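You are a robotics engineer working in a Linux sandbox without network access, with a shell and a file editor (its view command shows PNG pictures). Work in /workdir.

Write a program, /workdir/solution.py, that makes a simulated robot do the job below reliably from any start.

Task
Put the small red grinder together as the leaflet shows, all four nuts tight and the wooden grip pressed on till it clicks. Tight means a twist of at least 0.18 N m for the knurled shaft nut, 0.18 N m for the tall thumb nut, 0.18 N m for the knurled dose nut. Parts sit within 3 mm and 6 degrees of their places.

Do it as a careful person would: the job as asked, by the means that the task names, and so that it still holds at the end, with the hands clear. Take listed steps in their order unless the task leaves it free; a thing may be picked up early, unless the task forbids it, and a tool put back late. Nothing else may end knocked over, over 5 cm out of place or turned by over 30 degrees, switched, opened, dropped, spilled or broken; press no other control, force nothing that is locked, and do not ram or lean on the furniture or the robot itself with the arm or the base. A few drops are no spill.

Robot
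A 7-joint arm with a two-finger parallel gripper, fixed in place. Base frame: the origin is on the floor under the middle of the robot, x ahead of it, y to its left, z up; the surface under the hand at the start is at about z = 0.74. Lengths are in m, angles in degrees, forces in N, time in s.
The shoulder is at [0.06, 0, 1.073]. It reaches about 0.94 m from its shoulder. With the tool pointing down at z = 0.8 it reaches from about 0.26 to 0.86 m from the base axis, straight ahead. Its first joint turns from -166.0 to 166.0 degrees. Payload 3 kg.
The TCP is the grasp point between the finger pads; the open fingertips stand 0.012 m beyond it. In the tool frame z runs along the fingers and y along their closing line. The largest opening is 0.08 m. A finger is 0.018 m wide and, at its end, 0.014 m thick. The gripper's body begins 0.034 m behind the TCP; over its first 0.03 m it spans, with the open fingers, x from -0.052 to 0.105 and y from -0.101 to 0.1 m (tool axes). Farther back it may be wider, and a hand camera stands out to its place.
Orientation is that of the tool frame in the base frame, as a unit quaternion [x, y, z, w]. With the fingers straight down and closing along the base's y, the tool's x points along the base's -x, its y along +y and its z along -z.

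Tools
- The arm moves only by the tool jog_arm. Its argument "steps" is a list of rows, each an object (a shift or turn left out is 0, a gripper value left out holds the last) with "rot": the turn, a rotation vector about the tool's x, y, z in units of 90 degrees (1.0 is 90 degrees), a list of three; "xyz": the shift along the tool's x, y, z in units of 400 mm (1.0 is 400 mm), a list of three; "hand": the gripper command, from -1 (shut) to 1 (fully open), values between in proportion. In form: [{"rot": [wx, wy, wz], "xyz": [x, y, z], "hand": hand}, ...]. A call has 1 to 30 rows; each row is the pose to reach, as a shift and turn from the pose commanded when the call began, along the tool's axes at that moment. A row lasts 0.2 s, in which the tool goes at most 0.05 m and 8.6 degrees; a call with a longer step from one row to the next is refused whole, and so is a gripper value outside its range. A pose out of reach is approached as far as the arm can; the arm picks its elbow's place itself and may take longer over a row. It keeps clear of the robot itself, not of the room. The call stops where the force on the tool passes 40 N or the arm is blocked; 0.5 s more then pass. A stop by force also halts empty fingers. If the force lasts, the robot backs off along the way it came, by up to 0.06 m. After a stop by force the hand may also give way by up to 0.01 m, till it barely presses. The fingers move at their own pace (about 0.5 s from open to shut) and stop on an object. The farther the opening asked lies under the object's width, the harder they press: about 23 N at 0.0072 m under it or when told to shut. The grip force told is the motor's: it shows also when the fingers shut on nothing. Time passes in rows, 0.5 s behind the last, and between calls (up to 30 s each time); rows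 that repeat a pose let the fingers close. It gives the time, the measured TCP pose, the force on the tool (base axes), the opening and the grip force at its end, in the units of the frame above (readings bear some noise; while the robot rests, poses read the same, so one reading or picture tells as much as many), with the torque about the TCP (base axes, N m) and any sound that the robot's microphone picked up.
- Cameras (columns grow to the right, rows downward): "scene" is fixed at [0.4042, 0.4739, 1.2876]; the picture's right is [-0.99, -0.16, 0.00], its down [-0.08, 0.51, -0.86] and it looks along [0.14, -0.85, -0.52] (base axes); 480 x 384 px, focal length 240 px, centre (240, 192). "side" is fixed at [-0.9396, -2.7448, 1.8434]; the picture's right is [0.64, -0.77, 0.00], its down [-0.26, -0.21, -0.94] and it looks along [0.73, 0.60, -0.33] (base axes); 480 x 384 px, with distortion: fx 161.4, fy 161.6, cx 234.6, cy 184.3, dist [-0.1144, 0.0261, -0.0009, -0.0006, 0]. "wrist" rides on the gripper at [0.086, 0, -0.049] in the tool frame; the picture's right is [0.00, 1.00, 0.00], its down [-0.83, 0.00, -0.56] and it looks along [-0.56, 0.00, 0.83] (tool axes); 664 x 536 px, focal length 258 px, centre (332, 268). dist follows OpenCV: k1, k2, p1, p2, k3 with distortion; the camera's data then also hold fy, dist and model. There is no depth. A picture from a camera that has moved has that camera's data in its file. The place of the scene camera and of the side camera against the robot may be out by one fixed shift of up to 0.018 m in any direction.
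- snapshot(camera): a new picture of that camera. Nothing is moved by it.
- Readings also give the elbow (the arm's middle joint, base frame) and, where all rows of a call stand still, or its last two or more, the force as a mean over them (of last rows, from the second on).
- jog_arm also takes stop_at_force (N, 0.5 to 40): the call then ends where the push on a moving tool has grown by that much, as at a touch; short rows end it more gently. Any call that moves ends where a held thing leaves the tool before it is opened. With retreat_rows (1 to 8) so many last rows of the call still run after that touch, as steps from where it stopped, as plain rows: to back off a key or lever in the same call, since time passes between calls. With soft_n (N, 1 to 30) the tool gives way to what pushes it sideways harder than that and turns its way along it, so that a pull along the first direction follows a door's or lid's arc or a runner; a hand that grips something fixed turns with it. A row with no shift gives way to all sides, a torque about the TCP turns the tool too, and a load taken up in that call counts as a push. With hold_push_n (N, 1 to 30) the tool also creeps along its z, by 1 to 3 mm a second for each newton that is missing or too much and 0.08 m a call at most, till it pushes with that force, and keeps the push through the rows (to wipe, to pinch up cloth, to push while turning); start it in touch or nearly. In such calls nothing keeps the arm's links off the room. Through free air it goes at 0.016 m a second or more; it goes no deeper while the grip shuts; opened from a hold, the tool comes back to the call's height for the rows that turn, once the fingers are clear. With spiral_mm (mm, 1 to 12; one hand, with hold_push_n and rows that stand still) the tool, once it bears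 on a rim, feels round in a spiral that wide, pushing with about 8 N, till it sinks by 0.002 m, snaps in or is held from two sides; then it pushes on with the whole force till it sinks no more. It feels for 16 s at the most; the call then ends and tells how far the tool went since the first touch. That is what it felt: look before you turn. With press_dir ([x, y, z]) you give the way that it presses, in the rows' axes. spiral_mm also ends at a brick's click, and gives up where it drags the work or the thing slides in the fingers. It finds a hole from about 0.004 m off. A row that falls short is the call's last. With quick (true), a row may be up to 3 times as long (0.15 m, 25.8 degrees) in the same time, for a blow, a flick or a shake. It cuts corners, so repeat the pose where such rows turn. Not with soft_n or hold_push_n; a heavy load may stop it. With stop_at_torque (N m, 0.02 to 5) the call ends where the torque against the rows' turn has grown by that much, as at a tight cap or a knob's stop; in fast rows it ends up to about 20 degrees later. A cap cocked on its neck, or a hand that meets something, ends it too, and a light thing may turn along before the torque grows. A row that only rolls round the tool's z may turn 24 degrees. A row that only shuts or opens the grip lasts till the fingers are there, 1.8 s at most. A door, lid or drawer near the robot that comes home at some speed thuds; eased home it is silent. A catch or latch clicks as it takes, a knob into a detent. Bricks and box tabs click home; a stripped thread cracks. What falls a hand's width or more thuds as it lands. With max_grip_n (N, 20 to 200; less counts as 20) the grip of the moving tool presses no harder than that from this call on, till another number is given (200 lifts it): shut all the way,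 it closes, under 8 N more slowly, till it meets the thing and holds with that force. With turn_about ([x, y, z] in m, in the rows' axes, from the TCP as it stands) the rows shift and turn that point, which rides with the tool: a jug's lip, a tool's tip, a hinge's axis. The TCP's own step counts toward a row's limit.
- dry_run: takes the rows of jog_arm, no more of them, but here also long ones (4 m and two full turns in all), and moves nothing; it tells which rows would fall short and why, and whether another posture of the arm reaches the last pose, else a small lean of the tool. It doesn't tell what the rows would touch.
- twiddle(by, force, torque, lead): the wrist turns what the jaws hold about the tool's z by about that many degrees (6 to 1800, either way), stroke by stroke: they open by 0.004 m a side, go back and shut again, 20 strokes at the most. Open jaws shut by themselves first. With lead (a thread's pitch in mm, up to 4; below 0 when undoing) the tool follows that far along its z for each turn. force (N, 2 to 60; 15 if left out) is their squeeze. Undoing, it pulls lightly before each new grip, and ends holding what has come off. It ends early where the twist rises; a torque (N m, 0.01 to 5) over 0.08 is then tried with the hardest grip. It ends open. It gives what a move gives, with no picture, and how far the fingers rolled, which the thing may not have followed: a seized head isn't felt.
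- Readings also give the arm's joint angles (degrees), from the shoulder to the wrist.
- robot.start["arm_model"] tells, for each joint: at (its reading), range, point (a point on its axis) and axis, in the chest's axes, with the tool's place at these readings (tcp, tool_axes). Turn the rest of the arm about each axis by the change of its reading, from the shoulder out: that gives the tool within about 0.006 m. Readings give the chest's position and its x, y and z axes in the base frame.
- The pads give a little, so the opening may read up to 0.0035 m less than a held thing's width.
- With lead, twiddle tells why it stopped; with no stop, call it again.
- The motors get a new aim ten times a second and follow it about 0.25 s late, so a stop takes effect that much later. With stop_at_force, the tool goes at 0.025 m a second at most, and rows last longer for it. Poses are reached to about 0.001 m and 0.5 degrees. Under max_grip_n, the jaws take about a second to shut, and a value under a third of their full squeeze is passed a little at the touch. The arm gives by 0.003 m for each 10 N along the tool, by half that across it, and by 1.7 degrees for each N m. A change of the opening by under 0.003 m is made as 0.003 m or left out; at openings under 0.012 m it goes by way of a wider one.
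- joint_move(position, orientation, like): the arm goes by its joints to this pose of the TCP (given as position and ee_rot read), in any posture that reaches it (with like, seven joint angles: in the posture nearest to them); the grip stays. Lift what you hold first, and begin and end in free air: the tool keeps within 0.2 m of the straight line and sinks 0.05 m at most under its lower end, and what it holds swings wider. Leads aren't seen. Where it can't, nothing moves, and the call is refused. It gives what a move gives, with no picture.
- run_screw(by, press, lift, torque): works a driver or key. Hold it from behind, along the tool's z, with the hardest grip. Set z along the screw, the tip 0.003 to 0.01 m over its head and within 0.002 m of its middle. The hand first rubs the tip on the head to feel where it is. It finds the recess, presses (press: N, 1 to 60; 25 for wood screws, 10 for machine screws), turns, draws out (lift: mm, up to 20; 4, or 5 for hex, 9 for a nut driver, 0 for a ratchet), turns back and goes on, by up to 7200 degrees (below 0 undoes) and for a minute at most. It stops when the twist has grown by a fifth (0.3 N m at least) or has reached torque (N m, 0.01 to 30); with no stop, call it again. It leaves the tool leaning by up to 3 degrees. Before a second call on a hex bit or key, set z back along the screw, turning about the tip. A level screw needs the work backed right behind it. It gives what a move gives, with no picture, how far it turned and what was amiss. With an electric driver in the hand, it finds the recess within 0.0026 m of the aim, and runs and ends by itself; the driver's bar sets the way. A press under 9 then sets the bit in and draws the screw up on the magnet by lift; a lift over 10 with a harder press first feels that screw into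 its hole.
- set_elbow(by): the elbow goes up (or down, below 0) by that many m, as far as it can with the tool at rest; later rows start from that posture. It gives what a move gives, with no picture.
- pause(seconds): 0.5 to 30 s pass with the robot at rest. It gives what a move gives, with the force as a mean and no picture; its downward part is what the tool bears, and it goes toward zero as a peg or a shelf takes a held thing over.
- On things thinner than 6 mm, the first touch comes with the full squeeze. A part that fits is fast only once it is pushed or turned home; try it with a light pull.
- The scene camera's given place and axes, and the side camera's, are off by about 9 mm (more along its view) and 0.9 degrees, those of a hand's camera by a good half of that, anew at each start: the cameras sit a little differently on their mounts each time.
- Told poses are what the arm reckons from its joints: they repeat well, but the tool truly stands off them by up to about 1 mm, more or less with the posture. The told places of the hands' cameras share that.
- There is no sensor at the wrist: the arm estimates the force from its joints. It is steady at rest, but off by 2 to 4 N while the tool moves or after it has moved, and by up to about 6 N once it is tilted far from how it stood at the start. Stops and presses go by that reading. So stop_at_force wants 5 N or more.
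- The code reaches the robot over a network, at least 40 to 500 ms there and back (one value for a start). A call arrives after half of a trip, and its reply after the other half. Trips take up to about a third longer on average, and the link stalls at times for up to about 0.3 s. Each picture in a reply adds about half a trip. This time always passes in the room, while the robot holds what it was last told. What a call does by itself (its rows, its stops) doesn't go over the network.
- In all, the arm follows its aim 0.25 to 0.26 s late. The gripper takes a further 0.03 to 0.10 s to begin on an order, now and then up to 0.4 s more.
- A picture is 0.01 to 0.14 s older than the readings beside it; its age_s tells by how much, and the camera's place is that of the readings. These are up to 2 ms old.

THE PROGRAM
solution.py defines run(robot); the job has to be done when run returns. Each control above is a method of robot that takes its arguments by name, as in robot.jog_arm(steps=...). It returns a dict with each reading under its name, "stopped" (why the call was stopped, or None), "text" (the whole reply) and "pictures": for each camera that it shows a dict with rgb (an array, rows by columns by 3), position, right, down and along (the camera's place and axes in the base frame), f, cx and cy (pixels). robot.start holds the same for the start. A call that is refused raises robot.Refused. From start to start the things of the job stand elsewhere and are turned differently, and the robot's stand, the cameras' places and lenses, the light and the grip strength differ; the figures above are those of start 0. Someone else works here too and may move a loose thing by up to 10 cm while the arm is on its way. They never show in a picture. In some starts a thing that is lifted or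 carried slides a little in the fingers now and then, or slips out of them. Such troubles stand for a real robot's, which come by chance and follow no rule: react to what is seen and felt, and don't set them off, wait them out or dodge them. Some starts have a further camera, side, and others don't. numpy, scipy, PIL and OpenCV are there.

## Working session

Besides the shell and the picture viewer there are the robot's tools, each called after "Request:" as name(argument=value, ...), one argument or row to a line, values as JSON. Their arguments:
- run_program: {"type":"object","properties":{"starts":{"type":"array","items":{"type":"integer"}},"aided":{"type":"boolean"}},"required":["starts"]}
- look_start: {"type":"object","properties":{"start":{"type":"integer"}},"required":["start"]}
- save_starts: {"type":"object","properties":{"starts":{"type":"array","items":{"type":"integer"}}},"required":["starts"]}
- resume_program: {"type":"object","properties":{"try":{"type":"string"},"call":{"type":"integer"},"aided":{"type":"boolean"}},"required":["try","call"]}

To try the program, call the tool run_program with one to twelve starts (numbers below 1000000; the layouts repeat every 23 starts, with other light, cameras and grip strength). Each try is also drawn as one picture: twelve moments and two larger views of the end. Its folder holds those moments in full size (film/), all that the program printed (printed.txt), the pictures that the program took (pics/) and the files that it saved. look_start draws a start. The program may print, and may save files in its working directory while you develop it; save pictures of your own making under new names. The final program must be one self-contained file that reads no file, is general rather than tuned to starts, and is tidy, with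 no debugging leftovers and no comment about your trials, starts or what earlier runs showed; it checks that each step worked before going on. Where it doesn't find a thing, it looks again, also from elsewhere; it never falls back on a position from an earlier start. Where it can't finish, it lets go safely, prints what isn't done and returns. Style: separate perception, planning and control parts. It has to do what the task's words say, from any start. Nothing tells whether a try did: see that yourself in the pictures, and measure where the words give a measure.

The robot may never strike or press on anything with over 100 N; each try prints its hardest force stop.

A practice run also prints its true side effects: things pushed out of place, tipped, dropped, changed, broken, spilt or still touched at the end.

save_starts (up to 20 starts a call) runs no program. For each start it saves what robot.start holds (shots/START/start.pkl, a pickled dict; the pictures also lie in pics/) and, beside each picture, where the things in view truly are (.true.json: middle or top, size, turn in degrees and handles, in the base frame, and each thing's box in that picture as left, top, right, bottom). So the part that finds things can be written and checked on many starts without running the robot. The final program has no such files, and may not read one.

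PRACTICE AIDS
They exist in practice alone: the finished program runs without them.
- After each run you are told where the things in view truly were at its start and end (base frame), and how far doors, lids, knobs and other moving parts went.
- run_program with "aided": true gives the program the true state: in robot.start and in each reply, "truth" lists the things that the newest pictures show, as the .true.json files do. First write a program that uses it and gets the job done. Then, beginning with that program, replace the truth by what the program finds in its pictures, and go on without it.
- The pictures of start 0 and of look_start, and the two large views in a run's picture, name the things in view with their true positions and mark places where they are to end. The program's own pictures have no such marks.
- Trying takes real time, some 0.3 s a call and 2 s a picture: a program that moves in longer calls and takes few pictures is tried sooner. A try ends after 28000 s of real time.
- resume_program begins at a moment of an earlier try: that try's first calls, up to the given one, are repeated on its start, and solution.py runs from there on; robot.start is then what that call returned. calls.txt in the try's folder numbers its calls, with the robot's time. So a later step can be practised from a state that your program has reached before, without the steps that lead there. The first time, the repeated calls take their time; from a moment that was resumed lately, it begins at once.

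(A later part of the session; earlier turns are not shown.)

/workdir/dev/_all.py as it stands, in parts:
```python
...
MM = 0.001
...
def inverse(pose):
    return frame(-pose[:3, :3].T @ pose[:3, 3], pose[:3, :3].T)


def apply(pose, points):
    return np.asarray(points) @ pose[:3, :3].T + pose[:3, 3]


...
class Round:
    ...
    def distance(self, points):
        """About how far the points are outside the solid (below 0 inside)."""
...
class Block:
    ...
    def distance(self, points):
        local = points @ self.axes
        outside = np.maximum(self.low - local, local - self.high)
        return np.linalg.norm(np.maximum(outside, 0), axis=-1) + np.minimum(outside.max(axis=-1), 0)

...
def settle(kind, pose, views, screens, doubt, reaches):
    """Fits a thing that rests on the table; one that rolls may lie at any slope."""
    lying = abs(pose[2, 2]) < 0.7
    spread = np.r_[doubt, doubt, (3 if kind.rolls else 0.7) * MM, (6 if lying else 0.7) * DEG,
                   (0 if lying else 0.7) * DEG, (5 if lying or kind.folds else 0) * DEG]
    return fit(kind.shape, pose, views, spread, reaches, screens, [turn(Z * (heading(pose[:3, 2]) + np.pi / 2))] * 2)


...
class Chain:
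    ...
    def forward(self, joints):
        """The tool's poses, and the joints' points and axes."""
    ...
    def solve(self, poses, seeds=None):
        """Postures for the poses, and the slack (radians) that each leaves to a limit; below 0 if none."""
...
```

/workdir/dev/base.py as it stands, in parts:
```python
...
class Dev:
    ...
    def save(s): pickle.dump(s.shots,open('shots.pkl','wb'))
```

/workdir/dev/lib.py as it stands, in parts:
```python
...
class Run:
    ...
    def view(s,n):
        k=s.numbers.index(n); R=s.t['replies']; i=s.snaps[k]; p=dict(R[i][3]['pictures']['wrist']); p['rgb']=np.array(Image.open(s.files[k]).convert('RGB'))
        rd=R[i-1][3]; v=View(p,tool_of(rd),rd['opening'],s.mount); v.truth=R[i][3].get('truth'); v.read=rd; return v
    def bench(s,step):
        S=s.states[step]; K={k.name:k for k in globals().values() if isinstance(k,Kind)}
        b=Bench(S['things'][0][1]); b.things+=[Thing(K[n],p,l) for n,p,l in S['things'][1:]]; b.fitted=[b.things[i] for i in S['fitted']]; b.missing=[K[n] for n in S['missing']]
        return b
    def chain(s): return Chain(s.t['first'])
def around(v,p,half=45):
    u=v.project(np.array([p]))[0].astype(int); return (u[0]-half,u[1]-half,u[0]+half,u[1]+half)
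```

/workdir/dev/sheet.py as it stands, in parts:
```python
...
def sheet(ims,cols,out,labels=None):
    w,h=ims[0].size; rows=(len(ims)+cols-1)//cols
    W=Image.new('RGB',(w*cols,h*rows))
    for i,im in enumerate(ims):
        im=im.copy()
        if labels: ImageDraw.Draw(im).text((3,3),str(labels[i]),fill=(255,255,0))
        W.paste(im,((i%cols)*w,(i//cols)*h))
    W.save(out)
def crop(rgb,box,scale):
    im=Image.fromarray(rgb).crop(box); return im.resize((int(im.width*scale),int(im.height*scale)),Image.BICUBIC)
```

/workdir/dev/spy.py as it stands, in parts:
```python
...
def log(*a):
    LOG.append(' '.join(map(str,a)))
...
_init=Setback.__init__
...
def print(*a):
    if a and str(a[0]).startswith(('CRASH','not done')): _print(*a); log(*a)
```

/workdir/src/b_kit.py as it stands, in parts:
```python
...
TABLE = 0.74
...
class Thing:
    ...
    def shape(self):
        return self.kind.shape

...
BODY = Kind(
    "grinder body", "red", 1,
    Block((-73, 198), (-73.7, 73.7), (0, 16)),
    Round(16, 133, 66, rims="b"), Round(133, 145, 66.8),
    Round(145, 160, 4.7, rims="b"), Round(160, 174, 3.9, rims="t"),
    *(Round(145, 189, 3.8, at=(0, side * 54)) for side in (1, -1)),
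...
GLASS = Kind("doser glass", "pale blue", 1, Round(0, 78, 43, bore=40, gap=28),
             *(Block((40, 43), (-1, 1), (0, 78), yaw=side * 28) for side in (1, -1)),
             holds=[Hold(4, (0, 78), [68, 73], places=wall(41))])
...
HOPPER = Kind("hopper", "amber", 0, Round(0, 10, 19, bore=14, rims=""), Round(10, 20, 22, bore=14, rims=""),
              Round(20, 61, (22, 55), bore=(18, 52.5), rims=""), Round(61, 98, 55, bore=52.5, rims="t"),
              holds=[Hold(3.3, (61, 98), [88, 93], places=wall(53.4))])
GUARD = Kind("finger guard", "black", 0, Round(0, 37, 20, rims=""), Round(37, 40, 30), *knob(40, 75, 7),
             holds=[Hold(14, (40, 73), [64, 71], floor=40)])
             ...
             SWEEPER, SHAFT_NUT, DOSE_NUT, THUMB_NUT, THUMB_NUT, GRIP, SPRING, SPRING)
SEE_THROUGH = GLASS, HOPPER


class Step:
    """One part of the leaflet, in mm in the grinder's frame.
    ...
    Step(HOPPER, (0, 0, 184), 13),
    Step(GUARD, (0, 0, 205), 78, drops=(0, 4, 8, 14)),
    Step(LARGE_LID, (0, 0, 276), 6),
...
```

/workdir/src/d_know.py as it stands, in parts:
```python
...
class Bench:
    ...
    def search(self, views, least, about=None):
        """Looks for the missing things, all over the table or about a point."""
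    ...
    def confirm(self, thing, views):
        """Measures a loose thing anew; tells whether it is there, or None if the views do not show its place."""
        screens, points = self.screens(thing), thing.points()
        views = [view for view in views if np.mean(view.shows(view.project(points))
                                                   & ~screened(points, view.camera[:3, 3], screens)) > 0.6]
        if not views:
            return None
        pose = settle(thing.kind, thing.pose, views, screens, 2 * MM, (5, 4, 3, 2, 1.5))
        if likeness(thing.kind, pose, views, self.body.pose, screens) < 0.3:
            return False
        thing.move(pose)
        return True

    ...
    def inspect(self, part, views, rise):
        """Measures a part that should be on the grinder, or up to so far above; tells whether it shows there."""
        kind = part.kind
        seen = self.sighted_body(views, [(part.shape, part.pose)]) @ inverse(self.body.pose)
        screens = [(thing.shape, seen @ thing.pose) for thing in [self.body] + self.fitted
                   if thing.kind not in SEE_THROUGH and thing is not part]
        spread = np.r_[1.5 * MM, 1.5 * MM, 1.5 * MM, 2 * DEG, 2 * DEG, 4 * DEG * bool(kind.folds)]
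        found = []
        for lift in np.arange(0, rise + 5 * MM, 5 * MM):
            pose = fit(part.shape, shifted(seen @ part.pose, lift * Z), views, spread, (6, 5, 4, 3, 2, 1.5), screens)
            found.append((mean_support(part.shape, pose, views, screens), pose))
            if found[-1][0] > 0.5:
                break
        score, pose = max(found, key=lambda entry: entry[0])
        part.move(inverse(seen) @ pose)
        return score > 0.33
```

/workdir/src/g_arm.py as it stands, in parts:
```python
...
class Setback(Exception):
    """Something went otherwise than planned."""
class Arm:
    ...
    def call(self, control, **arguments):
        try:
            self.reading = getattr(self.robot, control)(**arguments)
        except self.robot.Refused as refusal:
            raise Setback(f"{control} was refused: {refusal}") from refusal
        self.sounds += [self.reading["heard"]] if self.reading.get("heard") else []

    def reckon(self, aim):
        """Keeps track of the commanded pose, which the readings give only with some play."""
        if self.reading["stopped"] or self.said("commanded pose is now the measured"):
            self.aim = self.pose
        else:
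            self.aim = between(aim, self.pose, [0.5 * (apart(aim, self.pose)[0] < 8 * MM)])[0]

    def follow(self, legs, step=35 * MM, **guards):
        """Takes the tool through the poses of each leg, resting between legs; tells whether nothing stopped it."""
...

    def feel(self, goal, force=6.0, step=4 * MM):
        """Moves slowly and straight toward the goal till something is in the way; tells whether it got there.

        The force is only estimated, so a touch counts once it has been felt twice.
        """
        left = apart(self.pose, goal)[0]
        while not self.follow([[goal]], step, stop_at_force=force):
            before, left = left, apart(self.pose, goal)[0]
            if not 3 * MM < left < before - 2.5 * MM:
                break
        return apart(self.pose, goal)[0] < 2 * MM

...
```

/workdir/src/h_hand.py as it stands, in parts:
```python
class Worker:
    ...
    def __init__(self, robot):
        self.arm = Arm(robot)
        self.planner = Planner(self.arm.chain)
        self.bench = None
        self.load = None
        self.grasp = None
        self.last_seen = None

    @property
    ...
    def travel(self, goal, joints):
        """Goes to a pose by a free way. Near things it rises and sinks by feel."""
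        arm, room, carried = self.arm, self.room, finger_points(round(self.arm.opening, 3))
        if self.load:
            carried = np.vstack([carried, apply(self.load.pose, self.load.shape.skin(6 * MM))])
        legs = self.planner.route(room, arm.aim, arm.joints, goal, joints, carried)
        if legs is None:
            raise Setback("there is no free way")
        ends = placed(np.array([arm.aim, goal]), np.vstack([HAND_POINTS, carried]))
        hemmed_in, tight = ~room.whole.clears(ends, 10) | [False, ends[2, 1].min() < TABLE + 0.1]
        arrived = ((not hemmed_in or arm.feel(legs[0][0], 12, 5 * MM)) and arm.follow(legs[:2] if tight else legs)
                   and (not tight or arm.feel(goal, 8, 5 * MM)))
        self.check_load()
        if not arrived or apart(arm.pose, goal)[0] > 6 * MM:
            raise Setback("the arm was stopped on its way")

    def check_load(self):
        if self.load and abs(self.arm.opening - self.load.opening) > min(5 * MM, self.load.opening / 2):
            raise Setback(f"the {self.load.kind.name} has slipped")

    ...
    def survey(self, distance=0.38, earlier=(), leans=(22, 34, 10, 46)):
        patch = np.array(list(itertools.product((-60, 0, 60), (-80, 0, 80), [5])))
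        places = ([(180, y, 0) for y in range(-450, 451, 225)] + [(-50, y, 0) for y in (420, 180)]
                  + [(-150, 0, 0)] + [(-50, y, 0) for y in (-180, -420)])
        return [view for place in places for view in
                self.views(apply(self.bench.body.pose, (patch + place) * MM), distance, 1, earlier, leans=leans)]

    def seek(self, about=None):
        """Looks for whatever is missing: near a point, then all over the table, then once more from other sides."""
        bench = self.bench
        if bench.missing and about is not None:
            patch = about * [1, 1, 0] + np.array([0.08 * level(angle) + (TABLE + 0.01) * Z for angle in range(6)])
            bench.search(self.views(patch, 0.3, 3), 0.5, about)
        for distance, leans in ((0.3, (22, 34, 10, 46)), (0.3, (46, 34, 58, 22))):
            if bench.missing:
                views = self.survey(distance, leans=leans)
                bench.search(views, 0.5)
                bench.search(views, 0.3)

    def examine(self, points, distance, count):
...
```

```bash
cd /workdir && cat dev/spy.py dev/build.py dev/lib.py dev/lg.sh dev/truth.py dev/t_plan.py
```

```text
# ---- development harness (never part of the final file) ----
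import pickle,time,traceback,sys as _sys
np.set_printoptions(precision=1,suppress=True,linewidth=200)
LOG=[]; REPLIES=[]; STATES={}; F=None
def log(*a):
    LOG.append(' '.join(map(str,a)))
def B(p): return apply(inverse(F.bench.body.pose),p)*1000 if F.bench else np.array(p)*1000
def lean_of(T): return np.degrees(np.arccos(np.clip(abs(T[2,2]),0,1)))
_SKIP=('time','position','ee_rot','force','ft_torque','opening','grasp_force','joint angles','elbow','chest position','chest axes',"joints allow a turn about the tool's z of",'mean force','stops so far','truth')
class Spy:
    def __init__(s,r,n=0): s.r=r; s.start=r.start; s.Refused=r.Refused; s.n=n; s.truth=None
    def __getattr__(s,name):
        def f(**kw):
            s.n+=1
            try: rep=getattr(s.r,name)(**kw)
            except s.r.Refused as e: log(f'  #{s.n} {name} REFUSED {e}'); REPLIES.append((s.n,name,kw,str(e))); raise
            keep={k:v for k,v in rep.items() if k!='pictures'}
            keep['pictures']={c:{k:v for k,v in p.items() if k!='rgb'} for c,p in (rep.get('pictures') or {}).items()}
            REPLIES.append((s.n,name,kw,keep))
            if name=='snapshot':
                s.truth=rep.get('truth'); log(f'  #{s.n} snap')
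            elif name!='pause':
                T=frame(rep['position'],Rotation.from_quat(rep['ee_rot']).as_matrix())
                extra=[x[:150] for x in rep['text'].split('\n') if x.split(':')[0] not in _SKIP]
                args={k:(len(v) if k=='steps' else round(v,2) if isinstance(v,float) else v) for k,v in kw.items() if k!='press_dir'}
                hand=kw.get('steps',[{}])[0].get('hand')
                log(f"  #{s.n} {name[:4]}{list(args.values())}{'' if hand is None else ' h%.0f'%((hand+1)*40)} t{rep['time']:.0f} {B(T[:3,3])} l{lean_of(T):.0f} F{np.array(rep['force'])} o{rep['opening']*1000:.1f} g{rep['grasp_force']:.0f} q{np.round(rep['joint angles']).astype(int)}",*extra)
            return rep
        return f
def _wrap(owner,name,before=None,after=None):
    orig=owner[name] if isinstance(owner,dict) else getattr(owner,name)
    def f(*a,**k):
        note=before(*a,**k) if before else None
        t=time.process_time(); r=orig(*a,**k)
        if after: after(r,note,time.process_time()-t,*a,**k)
        return r
    if isinstance(owner,dict): owner[name]=f
    else: setattr(owner,name,f)
def _diff(a,b,R=np.eye(3)): return f"d{R.T@(b[:3,3]-a[:3,3])*1000} r{R.T@turn_vector(b@inverse(a))/DEG}"
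def _acc(a):
    T=a.thing.pose@a.grasp; return f"c{a.cost:.1f} lean{lean_of(T):.0f} w{a.width*1000:.0f} o{a.opening*1000:.0f}{'B' if a.open_way else ''}{'S' if a.held_way else ''} at{B(a.thing.middle)} q{np.degrees(a.joints).round().astype(int)}"
def _truth(kind,p):
    names={'spring':'coil spring','shaft nut':'knurled shaft nut','thumb nut':'tall thumb nut','sweeper':'doser sweeper','dose nut':'knurled dose nut','wooden grip':'wooden lever grip','small lid':'small doser lid','hopper':'amber hopper','large lid':'large hopper lid'}
    c=[t for t in F.arm.robot.truth or [] if t['name']==names.get(kind.name,kind.name)]
    if not c: return ''
    t=min(c,key=lambda t:np.linalg.norm(t['centre']-p))
    if np.linalg.norm(t['centre']-p)>0.06: return ''
    return f"TRUTH off{B(t['centre'])-B(p)} tilt{t.get('tilt')} yaw{t['yaw']-90-heading(F.bench.body.pose[:3,0])/DEG:.0f}"
_lk=[0]
_wrap(globals(),'likeness',None,lambda r,n,t,*a,**k:_lk.__setitem__(0,r))
_ms=[0]
_wrap(globals(),'mean_support',None,lambda r,n,t,*a,**k:_ms.append(r))
def _mid(L,v): return apply(v.tool@L.pose,L.shape.middle[2]*Z)
_wrap(Load,'__init__',None,lambda r,n,t,L,kind,pose,v:log(f" grip {kind.name} s{mean_support(L.shape,L.pose,[v.from_tool()]):.2f} n{len(L.imprint.edges[0])} o{v.opening*1000:.1f}",_diff(pose,L.pose),_truth(kind,_mid(L,v))))
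_wrap(Load,'track',lambda L,v:L.pose,lambda r,n,t,L,v:log(f" track s{r:.2f}",'SLID '+_diff(n,L.pose) if n is not L.pose else '',_truth(L.kind,_mid(L,v))))
def _trav(r,n,t,f,goal,joints):
    q=f.arm.joints; c=f.room.crowding(f.arm.chain.links(np.array([q,joints])))
    if c[0]>c[1]+1 or abs(q-joints).max()>45*DEG: log(' posture',np.degrees(q).round().astype(int),'planned',np.degrees(joints).round().astype(int),'crowding',c)
_wrap(Worker,'travel',None,_trav)
_wrap(Bench,'calibrate',None,lambda r,n,t,b,v:log(f" calib s{r:.2f} n{len(v)} body",b.body.pose[:3,3]*1000,heading(b.body.pose[:3,0])/DEG,'mount',v[0].mount.error[:3,3]*1000,turn_vector(v[0].mount.error)/DEG))
_wrap(Bench,'search',lambda b,*a:list(b.things),lambda r,n,t,b,v,least,about=None:log(f" search {least} {t:.0f}s found",[f"{x.kind.name}{B(x.middle).round().astype(int)}" for x in b.things if x not in n],'missing',[k.name for k in b.missing]))
_wrap(Bench,'confirm',lambda b,th,v:th.pose,lambda r,n,t,b,th,v:log(f" confirm {th.kind.name} {r} s{_lk[0]:.2f} n{len(v)}",_diff(n,th.pose),_truth(th.kind,apply(th.pose,th.shape.middle[2]*Z))) if r is not None and (len(v)>2 or not r or _lk[0]<.45 or apart(n,th.pose)[0]>3*MM) else None)
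_wrap(Bench,'sighted_body',None,lambda r,n,t,b,*a:log(" body",_diff(b.body.pose,r,r[:3,:3])) if apart(b.body.pose,r)[0]>1.2*MM else None)
_wrap(Bench,'inspect',lambda b,p,*a:(p.pose,len(_ms)),lambda r,n,t,b,p,v,rise:log(f" inspect {p.kind.name} s{max(_ms[n[1]:]):.2f}",_diff(n[0],p.pose,b.body.pose[:3,:3]),_truth(p.kind,apply(p.pose,p.shape.middle[2]*Z))))
_wrap(Planner,'transfer',None,lambda r,n,t,*a:log(f" plan {t:.0f}s",r[0] and f"{r[0].pick.thing.kind.name} {'direct' if r[1] else 'ASIDE'} {r[0].cost:.1f} [{_acc(r[0].pick)}] -> [{_acc(r[0].place)}]"))
def _pack(t): return t.kind.name,t.pose,t.loose
def _state():
    b=F.bench; return dict(n=F.arm.robot.n,things=[_pack(t) for t in b.things],fitted=[b.things.index(t) for t in b.fitted],missing=[k.name for k in b.missing],aim=F.arm.aim,mount=(F.arm.mount.samples[-9:],F.arm.mount.told,F.arm.mount.error),first=FIRST)
def _step(f,step):
    i=STEPS.index(step); STATES[i]=_state(); log(f"== step {i} {step.kind.name} (call {F.arm.robot.n})"); _save()
    if i>=globals().get('STOP',99): raise SystemExit
_wrap(Fitter,'fit',_step)
_init=Setback.__init__
Setback.__init__=lambda s,*a:(log(' SETBACK',*a),_init(s,*a))[1]
def _save():
    open('log.txt','w').write('\n'.join(LOG)+'\n'); pickle.dump(dict(replies=REPLIES,states=STATES,first=FIRST),open('trace.pkl','wb'))
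def _restore(F,S):
    K={k.name:k for k in globals().values() if isinstance(k,Kind)}
    b=F.bench=Bench(S['things'][0][1]); b.surveyed=True; b.things+=[Thing(K[n],p,l) for n,p,l in S['things'][1:]]; b.fitted=[b.things[i] for i in S['fitted']]; b.missing=[K[n] for n in S['missing']]
    F.arm.aim=S['aim']; F.arm.mount.samples,F.arm.mount.told,F.arm.mount.error=S['mount']
def run(robot):
    global F,FIRST
    S=globals().get('RESUME'); spy=Spy(robot,S['n'] if S else 0)
    FIRST=S['first'] if S else {k:v for k,v in robot.start.items() if k!='pictures'}
    try:
        if S:
            spy.start=FIRST; F=Fitter(spy); _restore(F,S); spy.pause(seconds=0.5); F.arm.reading=REPLIES[-1][3]
            if 'experiment' in globals(): experiment(F)
            else:
                F.explore=lambda:None; F.fetch_early=lambda:True; fit0=F.fit; F.fit=lambda step:fit0(step) if STEPS.index(step)>=S['step'] else True
                F.assemble()
        else:
            F=Fitter(spy); F.assemble()
    except SystemExit: pass
    except Exception: log(traceback.format_exc()); print('CRASH',traceback.format_exc()[-200:])
    try: STATES['end']=_state()
    except Exception: pass
    log('hardest',[r[3].get('stops so far') for r in REPLIES if isinstance(r[3],dict) and 'stops so far' in r[3]][-1:]); _save()

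_print=print
def print(*a):
    if a and str(a[0]).startswith(('CRASH','not done')): _print(*a); log(*a)
"""build.py [spy] [stop=N] [resume=RUN:STEP] [extra.py]"""
import sys,glob,pickle,base64
src=''.join(open(f).read() for f in sorted(glob.glob('src/*.py')))
for a in sys.argv[1:]:
    if a=='spy': src+='\n\n'+open('dev/spy.py').read()
    elif a.startswith('stop='): src+=f'\nSTOP={a[5:]}\n'
    elif a.startswith('resume='):
        run,step=a[7:].split(':'); S=pickle.load(open(f'runs/{run}/trace.pkl','rb'))['states'][step if step=='end' else int(step)]; S['step']=99 if step=='end' else int(step)
        src+=f'\nimport base64\nRESUME=pickle.loads(base64.b64decode({base64.b64encode(pickle.dumps(S))!r}))\n'; print('resume call',S['n'])
    else: src+='\n\n'+open(a).read()
compile(src,'solution.py','exec')
open('solution.py','w').write(src); print(len(src.splitlines()),'lines')
import sys,glob,pickle,time,json,os
sys.path[:0]=['dev']
_src=''.join(open(f).read() for f in sorted(glob.glob('src/*.py')))
open('dev/_all.py','w').write(_src)
from _all import *
from sheet import *
np.set_printoptions(precision=3,suppress=True,linewidth=160)
def tool_of(r): return frame(r['position'],Rotation.from_quat(r['ee_rot']).as_matrix())
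def draw(view,items,scale=2,box=None):
    box=box or (0,0,664,536); im=np.array(crop(view.rgb,box,scale))
    for sh,T,*lab in items:
        _,px,_=visible_outline(view,sh,T)
        for u,v in (px-box[:2]+.5)*scale-.5: cv2.circle(im,(int(round(u)),int(round(v))),1 if scale>1.9 else 0,(0,255,0),-1)
        if lab and len(px): cv2.putText(im,str(lab[0]),tuple(((px.min(0)-box[:2])*scale).astype(int)),0,0.45,(255,255,0),1)
    return Image.fromarray(im)
def load(k,run='007'):
    d=pickle.load(open(f'runs/{run}_start{k}/shots.pkl','rb')); m=Mount(); vs=[]
    for p in d['shots']:
        v=View(p,tool_of(p['read']),p['read']['opening'],m); v.tag=p['tag']; v.truth=p.get('truth'); v.read=p['read']; vs.append(v)
    m.error=d['error']; return d,vs
class Run:
    def __init__(s,run):
        s.run=run; s.t=pickle.load(open(f'runs/{run}/trace.pkl','rb')); s.states=s.t['states']
        st=s.states[min(k for k in s.states if k!='end')] if len(s.states)>1 else s.states['end']
        s.mount=Mount(); s.mount.samples,s.mount.told,s.mount.error=st['mount']; s.body=st['things'][0][1]
        R=s.t['replies']; s.snaps=[i for i,r in enumerate(R) if r[1]=='snapshot']; s.files=sorted(glob.glob(f'runs/{run}/pics/*_wrist.png'),key=lambda f:int(os.path.basename(f).split('_')[0]))[-len(s.snaps):]
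        s.numbers=[R[i][0] for i in s.snaps]
    def view(s,n):
        k=s.numbers.index(n); R=s.t['replies']; i=s.snaps[k]; p=dict(R[i][3]['pictures']['wrist']); p['rgb']=np.array(Image.open(s.files[k]).convert('RGB'))
        rd=R[i-1][3]; v=View(p,tool_of(rd),rd['opening'],s.mount); v.truth=R[i][3].get('truth'); v.read=rd; return v
    def bench(s,step):
        S=s.states[step]; K={k.name:k for k in globals().values() if isinstance(k,Kind)}
        b=Bench(S['things'][0][1]); b.things+=[Thing(K[n],p,l) for n,p,l in S['things'][1:]]; b.fitted=[b.things[i] for i in S['fitted']]; b.missing=[K[n] for n in S['missing']]
        return b
    def chain(s): return Chain(s.t['first'])
def around(v,p,half=45):
    u=v.project(np.array([p]))[0].astype(int); return (u[0]-half,u[1]-half,u[0]+half,u[1]+half)
#!/bin/bash
# lg.sh RUN [from [to [v]]]
f=/workdir/runs/$1/log.txt; a=${2:--1}; b=${3:-99}
awk -v a=$a -v b=$b -v v="$4" 'BEGIN{s=-1} /^== step/{s=$3} s>=a && s<=b { if (v=="v" || $0 !~ /^  #/ || $0 ~ /stopped|REFUSED|twid|sound|spiral|click/) print }' $f | grep -v ' snap$' | sed -e 's/  */ /g' -e 's/\[ /[/g' -e 's/ \]/]/g' -e 's/: the force on the tool changed by as much.*/ (force)/' -e 's/jog_//' | cut -c1-${W:-260}
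from lib import *
def truths(vs):
    out=[]
    for v in vs:
        for t in v.truth or []:
            if t['name'] in KN and not any(o['name']==t['name'] and np.linalg.norm(np.subtract(o['centre'],t['centre']))<0.012 for o in out): out.append(t)
    return out
KN={'burr carrier':CARRIER,'burr ring':RING,'coil spring':SPRING,'burr housing':HOUSING,'amber hopper':HOPPER,'finger guard':GUARD,'large hopper lid':LARGE_LID,'doser star':STAR,'dose plate':PLATE,'doser sweeper':SWEEPER,'doser glass':GLASS,'small doser lid':SMALL_LID,'grounds tray':TRAY,'knurled shaft nut':SHAFT_NUT,'tall thumb nut':THUMB_NUT,'knurled dose nut':DOSE_NUT,'wooden lever grip':GRIP}
def tpose(t):
    K=KN[t['name']]; R=turn(Z*(t['yaw']+(90 if K is GLASS else -90))*DEG)
    return K,frame(np.array(t['centre'])-R@K.shape.middle,R)
from t_comp import *
def desc(a,body):
    T=a.thing.pose@a.grasp; L=inverse(body)@T
    return f"c{a.cost:.1f} lean{np.degrees(np.arccos(-T[2,2])):.0f} o{(a.opening-a.width)*500:.0f}{'B' if a.open_way else ''}{'S' if a.held_way else ''}"
for k in map(int,sys.argv[1:] if __name__=="__main__" else []):
    d=pickle.load(open(f'runs/007_start{k}/shots.pkl','rb')); body=d['body']; F=found(k); P=Planner(Chain(d['start'])); out=[]
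    for t in F:
        t.loose=bool(t.kind.holds)
    T0=time.time()
    for i,step in enumerate(STEPS):
        for th in F:
            if th.kind is step.kind and P.walled_in(Room(F),th,STEPS[:i],body):
                mv=P.aside(Room(F),th,all_grasps(th.kind)); out.append(f"early {th.kind.name}(aside): {mv and desc(mv.pick,body)} {time.time()-T0:.0f}s")
                if mv: th.move(th.kind.settled(mv.place.thing.pose))
    for step in STEPS:
        for n in range(4):
            t0=time.time(); th=next(t for t in F if t.kind is step.kind and t.loose)
            mv,direct=P.transfer(Room(F),th,step,body)
            if mv is None: out.append(f"{step.kind.name}: NONE {time.time()-t0:.0f}s"); direct=True
            else: out.append(f"{mv.pick.thing.kind.name}{'' if direct else '(aside)'}: {mv.cost:.1f} [{desc(mv.pick,body)}|{desc(mv.place,body)} dz{(mv.place.thing.pose[2,3]-step.landing(body)[2,3])*1000*direct:.0f}] {time.time()-t0:.0f}s")
            if len(sys.argv)==2: print(out[-1],flush=True)
            if direct: th.move(body@step.seat); th.loose=False; break
            p=mv.place.thing; min(F,key=lambda t:np.linalg.norm(t.middle-mv.pick.thing.middle)).move(p.kind.settled(p.pose))
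    if len(sys.argv)>2: print(k,f'{time.time()-T0:.0f}s',*[o for o in out if 'NONE' in o or 'aside' in o or float(o.split(': ')[1].split()[0])>9],sep='\n  ',flush=True)
```

```bash
cd /workdir && ls runs/011_start11 | head; ls runs/011_start11/film | head -20; W=220 dev/lg.sh 011_start11 16 16 v | head -50
```

```text
calls.txt
film
film.png
log.txt
pics
printed.txt
solution.py
trace.pkl
00_346s.png
01_412s.png
02_490s.png
03_608s.png
04_755s.png
05_934s.png
06_1161s.png
07_1357s.png
08_1586s.png
09_1855s.png
10_2167s.png
11_2454s.png
== step 16 finger guard (call 555)
 #556 [16] t1477 [-107. -322.6 178.3] l0 F[0.4 0. 1.4] o16.3 g0 q[63 60 23 51 -20 72 -18]
 #559 [12] t1482 [-72.4 -389.7 166.7] l12 F[0. 0.6 -0.3] o16.3 g0 q[78 55 6 60 -18 61 70]
 plan 0s finger guard direct 0.5 [c0.2 lean14 w14 o27 at[-132.3 -357.6 36.9] q[74 68 2 53 4 45 -18]] -> [c0.3 lean15 w14 o27 at[0. -0. 242.5] q[49 5 1 125 14 38 -45]]
 #562 [1] h27 t1485 [-72.3 -389.6 166.6] l12 F[0. 0.6 -0.3] o27.4 g0 q[78 55 6 60 -18 61 70]
 #563 [11] t1488 [-131.2 -357.7 133.5] l14 F[0.7 -0.9 1.] o27.4 g0 q[62 63 23 57 -21 50 -8]
 #564 [5, 8] t1489 [-131.7 -357. 113.] l14 F[0.2 -0.9 1.4] o27.4 g0 q[62 65 23 56 -21 49 -8]
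 confirm finger guard True s0.91 n3 d[0.1 -0.4 0.3] r[-0.3 -0. 0.] TRUTH off[0.2 0.8 1.2] tilt0 yaw138
 #567 [1] t1491 [-131.7 -356.9 105.6] l15 F[-0.5 -0.6 0.9] o27.4 g0 q[62 65 22 56 -21 48 -8]
 #568 [13, 6.0] t1494 [-131.7 -357.7 66.7] l15 F[0.9 0. 1.1] o27.4 g0 q[63 70 22 54 -21 46 -8]
 #569 [1] h0 t1496 [-131.8 -357.9 66.8] l15 F[0.9 -0.3 1.] o13.9 g25 q[63 70 22 54 -21 46 -9]
 grip finger guard s0.58 n160 o13.9 d[-0.5 -0.1 -0.6] r[0.2 -0. -0.] TRUTH off[0.3 1.2 0.6] tilt0 yaw138
 #572 [7, 12] t1499 [-131.9 -357.5 91.3] l15 F[1.1 -0.5 -1.] o13.9 g25 q[62 67 22 56 -21 47 -8]
 #573 [25] t1504 [0.6 0.3 362.1] l15 F[0.9 0.1 0.2] o13.9 g25 q[22 -1 27 118 12 51 -42]
 track s0.82 TRUTH off[0.3 0.7 0.1] tilt0 yaw132
 #576 [1] t1507 [-0.8 0. 353.5] l15 F[0.2 0.6 1.1] o13.9 g25 q[22 0 28 119 12 50 -42]
 #577 [30, 6.0] t1513 [-0.3 -0.5 293.3] l15 F[1.1 0.5 1.7] o13.9 g25 q[22 4 28 124 11 41 -42]
 #578 [12, 6.0] t1516 [0.4 0.5 269.4] l15 F[0.1 -0.5 2.5] o13.9 g25 q[22 6 28 125 9 38 -42]
 #579 [1] h27 t1517 [0.3 0.6 269.4] l15 F[0.2 -0.5 2.8] o27.0 g0 q[22 6 28 125 9 38 -42]
 #580 [12, 12] t1520 [0.4 0.2 314.5] l15 F[0.6 0. -0.3] o27.0 g0 q[22 2 28 122 11 44 -42]
 #581 [5] t1522 [16.3 39.6 344.5] l12 F[1. 0.5 0.3] o27.0 g0 q[19 1 26 116 13 60 -82]
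 #584 [15] t1527 [18.6 -12. 350.2] l1 F[-0.3 0.7 1.] o27.0 g0 q[26 3 28 112 -2 65 35]
 inspect finger guard s0.55 d[-0.1 -0.8 -6.2] r[0.1 -0.5 0.] TRUTH off[-0.2 -1.1 -1.3] tilt0 yaw133
 #587 [26] t1535 [-34.4 20.1 338.2] l12 F[0.3 -0.3 0.6] o27.0 g0 q[13 24 41 90 -9 82 -145]
 inspect finger guard s0.47 d[-0.5 -1. -6.4] r[-0.2 -0.1 -0.] TRUTH off[-0.1 -1.1 -1.1] tilt0 yaw133
 SETBACK the finger guard does not sit right
 #590 [9] t1541 [1.8 41.2 377.5] l0 F[0.2 0.1 -0.1] o27.0 g0 q[14 5 34 107 -3 69 -90]
 #593 [18] t1546 [38.4 -22.3 378.1] l0 F[0.9 -0.7 1.] o27.0 g0 q[19 -2 34 113 1 68 34]
 confirm finger guard False s0.00 n2 d[0. 0. 0.] r[0. 0. 0.] TRUTH off[-0.1 -1.1 -1.1] tilt0 yaw133
 search 0.5 0s found [] missing ['finger guard']
 #596 [6] t1550 [66.2 -150.5 320.6] l0 F[1.2 -0.1 1.6] o27.0 g0 q[27 3 41 117 -3 61 90]
 #599 [30] t1558 [-135.6 -7. 327.6] l3 F[0.4 0.7 0.7] o27.0 g0 q[15 46 56 70 -34 82 -119]
 #600 [5] t1560 [-155.7 12.6 321.9] l0 F[0.1 0.2 1.1] o27.0 g0 q[17 50 57 63 -40 85 -154]
 posture [17 50 57 63 -40 85 -154] planned [49 38 0 64 0 78 -171] crowding [0. 0.]
 #603 [19] t1565 [-7.5 150.7 158.3] l24 F[0.2 -1.4 1.5] o27.0 g0 q[-20 41 56 111 -12 52 -101]
 posture [-20 41 56 111 -12 52 -101] planned [27 25 4 110 26 56 -125] crowding [0. 0.]
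 search 0.5 0s found [] missing ['finger guard']
 #606 [30] t1574 [178.3 -410.5 302.9] l12 F[0.7 1.2 1.3] o27.0 g0 q[51 31 57 94 -33 81 -25]
 #607 [3] t1575 [178.9 -410.3 218.5] l12 F[-0.5 0.9 1.1] o27.0 g0 q[53 36 53 99 -37 73 -21]
 posture [53 36 53 99 -37 73 -21] planned [98 24 -1 101 -9 63 -39] crowding [0. 0.]
 #610 [7] t1578 [179.9 -185.2 217.2] l12 F[-0.3 1.8 0.5] o27.0 g0 q[14 -1 66 137 -12 50 -52]
 posture [14 -1 66 137 -12 50 -52] planned [80 -1 0 136 -13 51 -51] crowding [0. 0.]
 #613 [9] t1582 [215.9 20.3 216.8] l12 F[0.3 1.1 1.5] o27.0 g0 q[7 -22 47 152 13 55 -37]
 posture [7 -22 47 152 13 55 -37] planned [53 -15 1 152 -6 54 -22] crowding [0. 0.]
 #616 [7] t1585 [214.7 245.1 218.1] l12 F[-0.8 -0.1 0.4] o27.0 g0 q[-9 -12 31 148 -5 49 -55]
 #619 [7] t1588 [220.7 457.4 218.1] l12 F[-0.5 0.6 1.6] o27.0 g0 q[-19 10 19 124 -16 54 -49]
 #622 [7] t1592 [-15. 440.3 217.3] l12 F[-0.2 0.5 1.3] o27.0 g0 q[-2 40 24 79 -28 71 -51]
 #625 [7] t1596 [-15.3 200.6 217.4] l12 F[-1. 0.2 1.6] o27.0 g0 q[7 26 31 103 -24 66 -32]
 #628 [12] t1600 [-172.9 58.9 273.3] l12 F[0.6 0.3 1.1] o27.0 g0 q[22 46 40 70 -41 73 -95]
 #631 [15] t1605 [-63.3 -142. 218.5] l12 F[0.6 -0.2 1.1] o27.0 g0 q[29 37 44 94 -42 64 -72]
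```

View /workdir/start0/pics/000_scene.png

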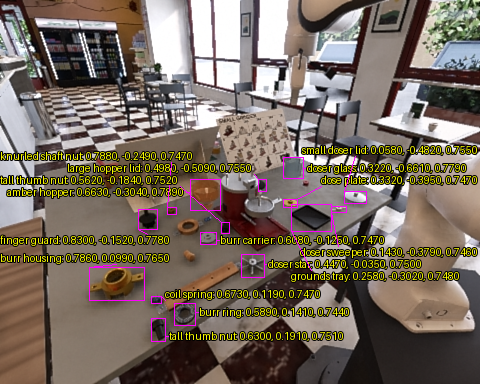

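```bash
cd /workdir && cat dev/sheet.py && cat > dev/t.py <<'E'
from lib import *
r=Run('011_start11'); b=r.bench(16); body=b.body.pose
print(r.numbers[:12])
ims=[]
for n in r.numbers[3:9]:
    v=r.view(n); p=apply(body,[0,0,.22])
    ims.append(crop(v.rgb,around(v,p,110),2))
sheet(ims,3).save('v/a.png')
E
python3 dev/t.py
```

```text
import pickle,sys,numpy as np
from PIL import Image, ImageDraw
def sheet(ims,cols,out,labels=None):
    w,h=ims[0].size; rows=(len(ims)+cols-1)//cols
    W=Image.new('RGB',(w*cols,h*rows))
    for i,im in enumerate(ims):
        im=im.copy()
        if labels: ImageDraw.Draw(im).text((3,3),str(labels[i]),fill=(255,255,0))
        W.paste(im,((i%cols)*w,(i//cols)*h))
    W.save(out)
def crop(rgb,box,scale):
    im=Image.fromarray(rgb).crop(box); return im.resize((int(im.width*scale),int(im.height*scale)),Image.BICUBIC)
[558, 561, 566, 571, 575, 583, 586, 589, 592, 595, 598, 602]Traceback (most recent call last):
  File "/workdir/dev/t.py", line 8, in <module>
    sheet(ims,3).save('v/a.png')
    ~~~~~^^^^^^^
TypeError: sheet() missing 1 required positional argument: 'out'
```

```bash
cd /workdir && sed -i "s/sheet(ims,3).save('v\/a.png')/sheet(ims,3,'v\/a.png')/" dev/t.py && python3 dev/t.py
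```

```text
[558, 561, 566, 571, 575, 583, 586, 589, 592, 595, 598, 602]
```

View /workdir/v/a.png

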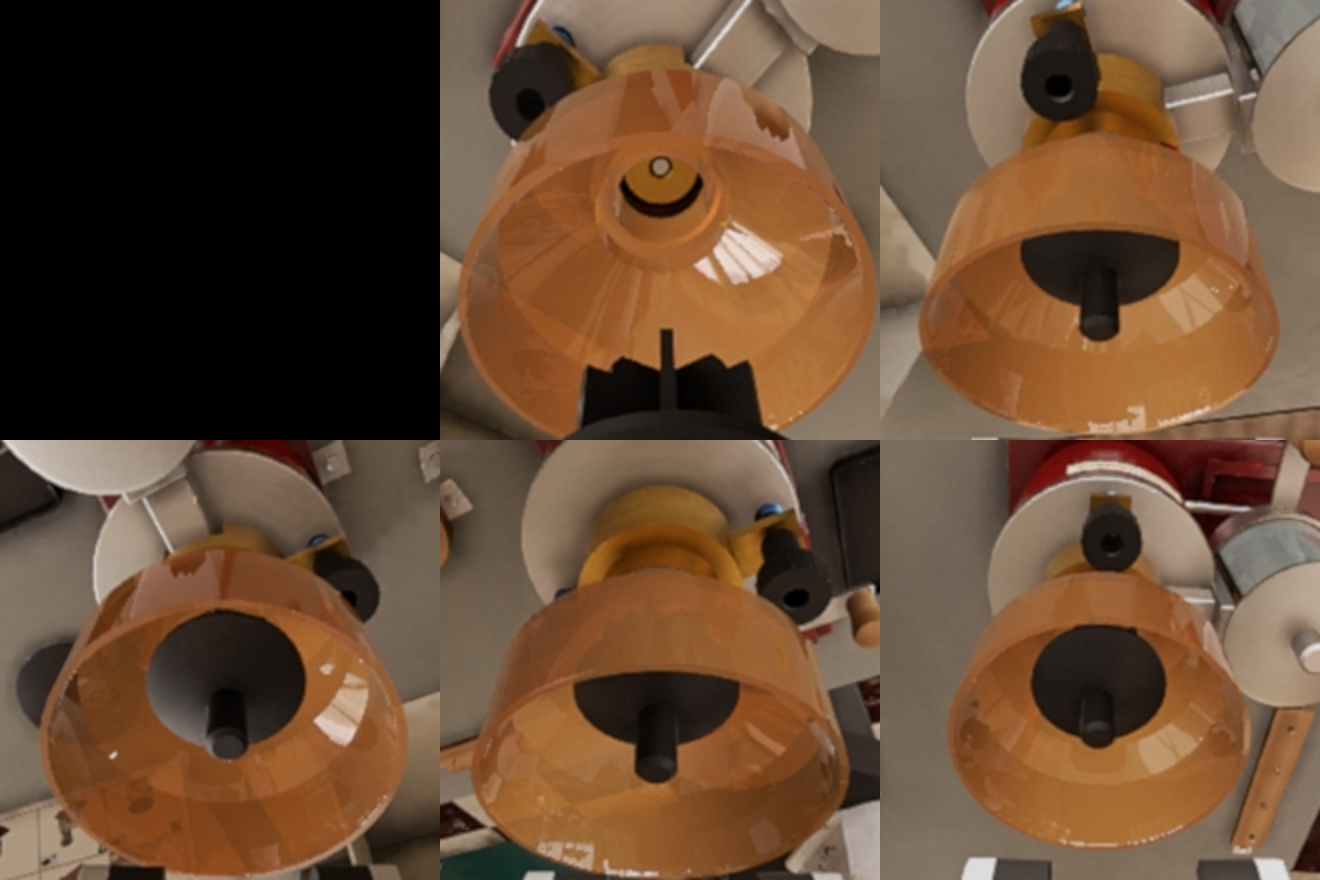

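```bash
cd /workdir && python3 - <<'E'
import re
def sub(f,a,b):
    s=open(f).read(); assert s.count(a)==1,(f,a,s.count(a)); open(f,'w').write(s.replace(a,b))
sub('src/b_kit.py','Step(GUARD, (0, 0, 205), 78, drops=(0, 4, 8, 14))','Step(GUARD, (0, 0, 198), 85, drops=(0, 4, 8, 14))')
sub('src/b_kit.py','SEE_THROUGH = GLASS, HOPPER\n','')
sub('src/d_know.py','if thing.kind not in SEE_THROUGH and thing is not part]','if thing.kind is not GLASS and thing is not part]')
sub('src/d_know.py','''            return None
        pose = settle(''','''            return None
        if thing.low[2] > TABLE + 14 * MM and BODY.shape.distance(apply(inverse(self.body.pose), thing.middle)) < 0.12:
            return self.inspect(thing, views, 0)
        pose = settle(''')
sub('src/g_arm.py','''    def feel(self''','''    def raise_elbow(self, joints):
        """Brings the elbow, which drifts sideways as the tool moves, back up to where that posture has it."""
        postures, slack = self.chain.solve(self.aim[None], joints)
        planned, now = self.chain.forward(np.array([postures[0], self.joints]))[1][:, 3]
        if slack[0] > 0 and np.linalg.norm(planned - now) > 60 * MM and planned[2] > now[2] + 5 * MM:
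            self.call("set_elbow", by=float(planned[2] - now[2]))
            self.reckon(self.aim)

    def feel(self''')
sub('src/h_hand.py','''        arrived = ((not hemmed_in or arm.feel(legs[0][0], 12, 5 * MM)) and arm.follow(legs[:2] if tight else legs)
                   and (not tight or arm.feel(goal, 8, 5 * MM)))
        self.check_load()
''','''        arrived = (not hemmed_in or arm.feel(legs[0][0], 12, 5 * MM)) and arm.follow(legs[:2])
        self.check_load()
        if arrived:
            arm.raise_elbow(joints)
            arrived = arm.feel(goal, 8, 5 * MM) if tight else arm.follow(legs[2:])
            self.check_load()
''')
sub('src/h_hand.py','        self.last_seen = None\n','        self.given_up = []\n')
sub('src/h_hand.py','''            if bench.missing:
                views = self.survey(distance, leans=leans)
                bench.search(views, 0.5)
                bench.search(views, 0.3)
''','''            if any(kind not in self.given_up for kind in bench.missing):
                views = self.survey(distance, leans=leans)
                bench.search(views, 0.5)
                bench.search(views, 0.3)
        self.given_up = list(bench.missing)
''')
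sub('dev/spy.py',"Setback.__init__=lambda s,*a:(log(' SETBACK',*a),_init(s,*a))[1]","""_sb=[0]
def _setback(s,*a):
    log(' SETBACK',*a); _init(s,*a); _sb[0]+=1
    if _sb[0]>globals().get('MAXSB',10) or F.arm.robot.n>1500: log('ABORT'); raise SystemExit
Setback.__init__=_setback""")
sub('dev/spy.py',"""extra=[x[:150]""","""if name=='set_elbow': log(' elbow',rep['elbow'])
                extra=[x[:150]""")
E
python3 dev/build.py spy resume=010_start11:16
```

```text
resume call 554
2254 lines
```

Request:
resume_program(
  try="010_start11",
  call=554,
  aided=true,
)

```text
start 11: the program ran to its end; ended at 2073 s after 309 calls; force stops 0; side effects: deca tray is still touched; picture: runs/012_start11/film.png
truly, at the start (base frame, m): burr carrier middle [0.188, 0.731, 0.747], turned 160.0 degrees; burr ring middle [0.109, 0.655, 0.744], turned 96.0 degrees; coil spring middle [0.204, 0.374, 0.751], turned 118.0 degrees; coil spring middle [0.205, 0.662, 0.751], turned 59.0 degrees; burr housing middle [0.026, 0.784, 0.765], turned 48.0 degrees; amber hopper middle [0.375, 0.665, 0.789], turned 134.0 degrees; finger guard middle [0.269, 0.802, 0.778], turned 93.0 degrees; large hopper lid middle [0.627, 0.387, 0.755], turned -26.0 degrees; doser star middle [0.288, 0.227, 0.75], turned -98.0 degrees; dose plate middle [0.577, 0.218, 0.747], turned 43.0 degrees; doser sweeper middle [0.57, 0.126, 0.746], turned -136.0 degrees; doser glass middle [0.77, 0.168, 0.779], turned 54.0 degrees; small doser lid middle [0.611, 0.043, 0.755], turned -109.0 degrees; grounds tray middle [0.447, 0.27, 0.748], turned -49.0 degrees; knurled shaft nut middle [-0.02, 0.537, 0.747], turned 17.0 degrees; tall thumb nut middle [0.252, 0.529, 0.753],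 turned -119.0 degrees
truly, at the end (base frame, m): burr housing middle [0.428, 0.456, 0.912], turned -45.0 degrees; amber hopper middle [0.428, 0.456, 0.973], turned 120.0 degrees; large hopper lid middle [0.428, 0.455, 1.031], turned -61.0 degrees; doser glass middle [0.348, 0.376, 0.879], turned -44.0 degrees; small doser lid middle [0.35, 0.378, 0.927], turned -65.0 degrees; grounds tray middle [0.284, 0.518, 0.781], turned 136.0 degrees; tall thumb nut middle [0.39, 0.494, 0.932], turned -6.0 degrees; leaflet middle [0.574, 0.772, 0.873], turned 135.0 degrees
```

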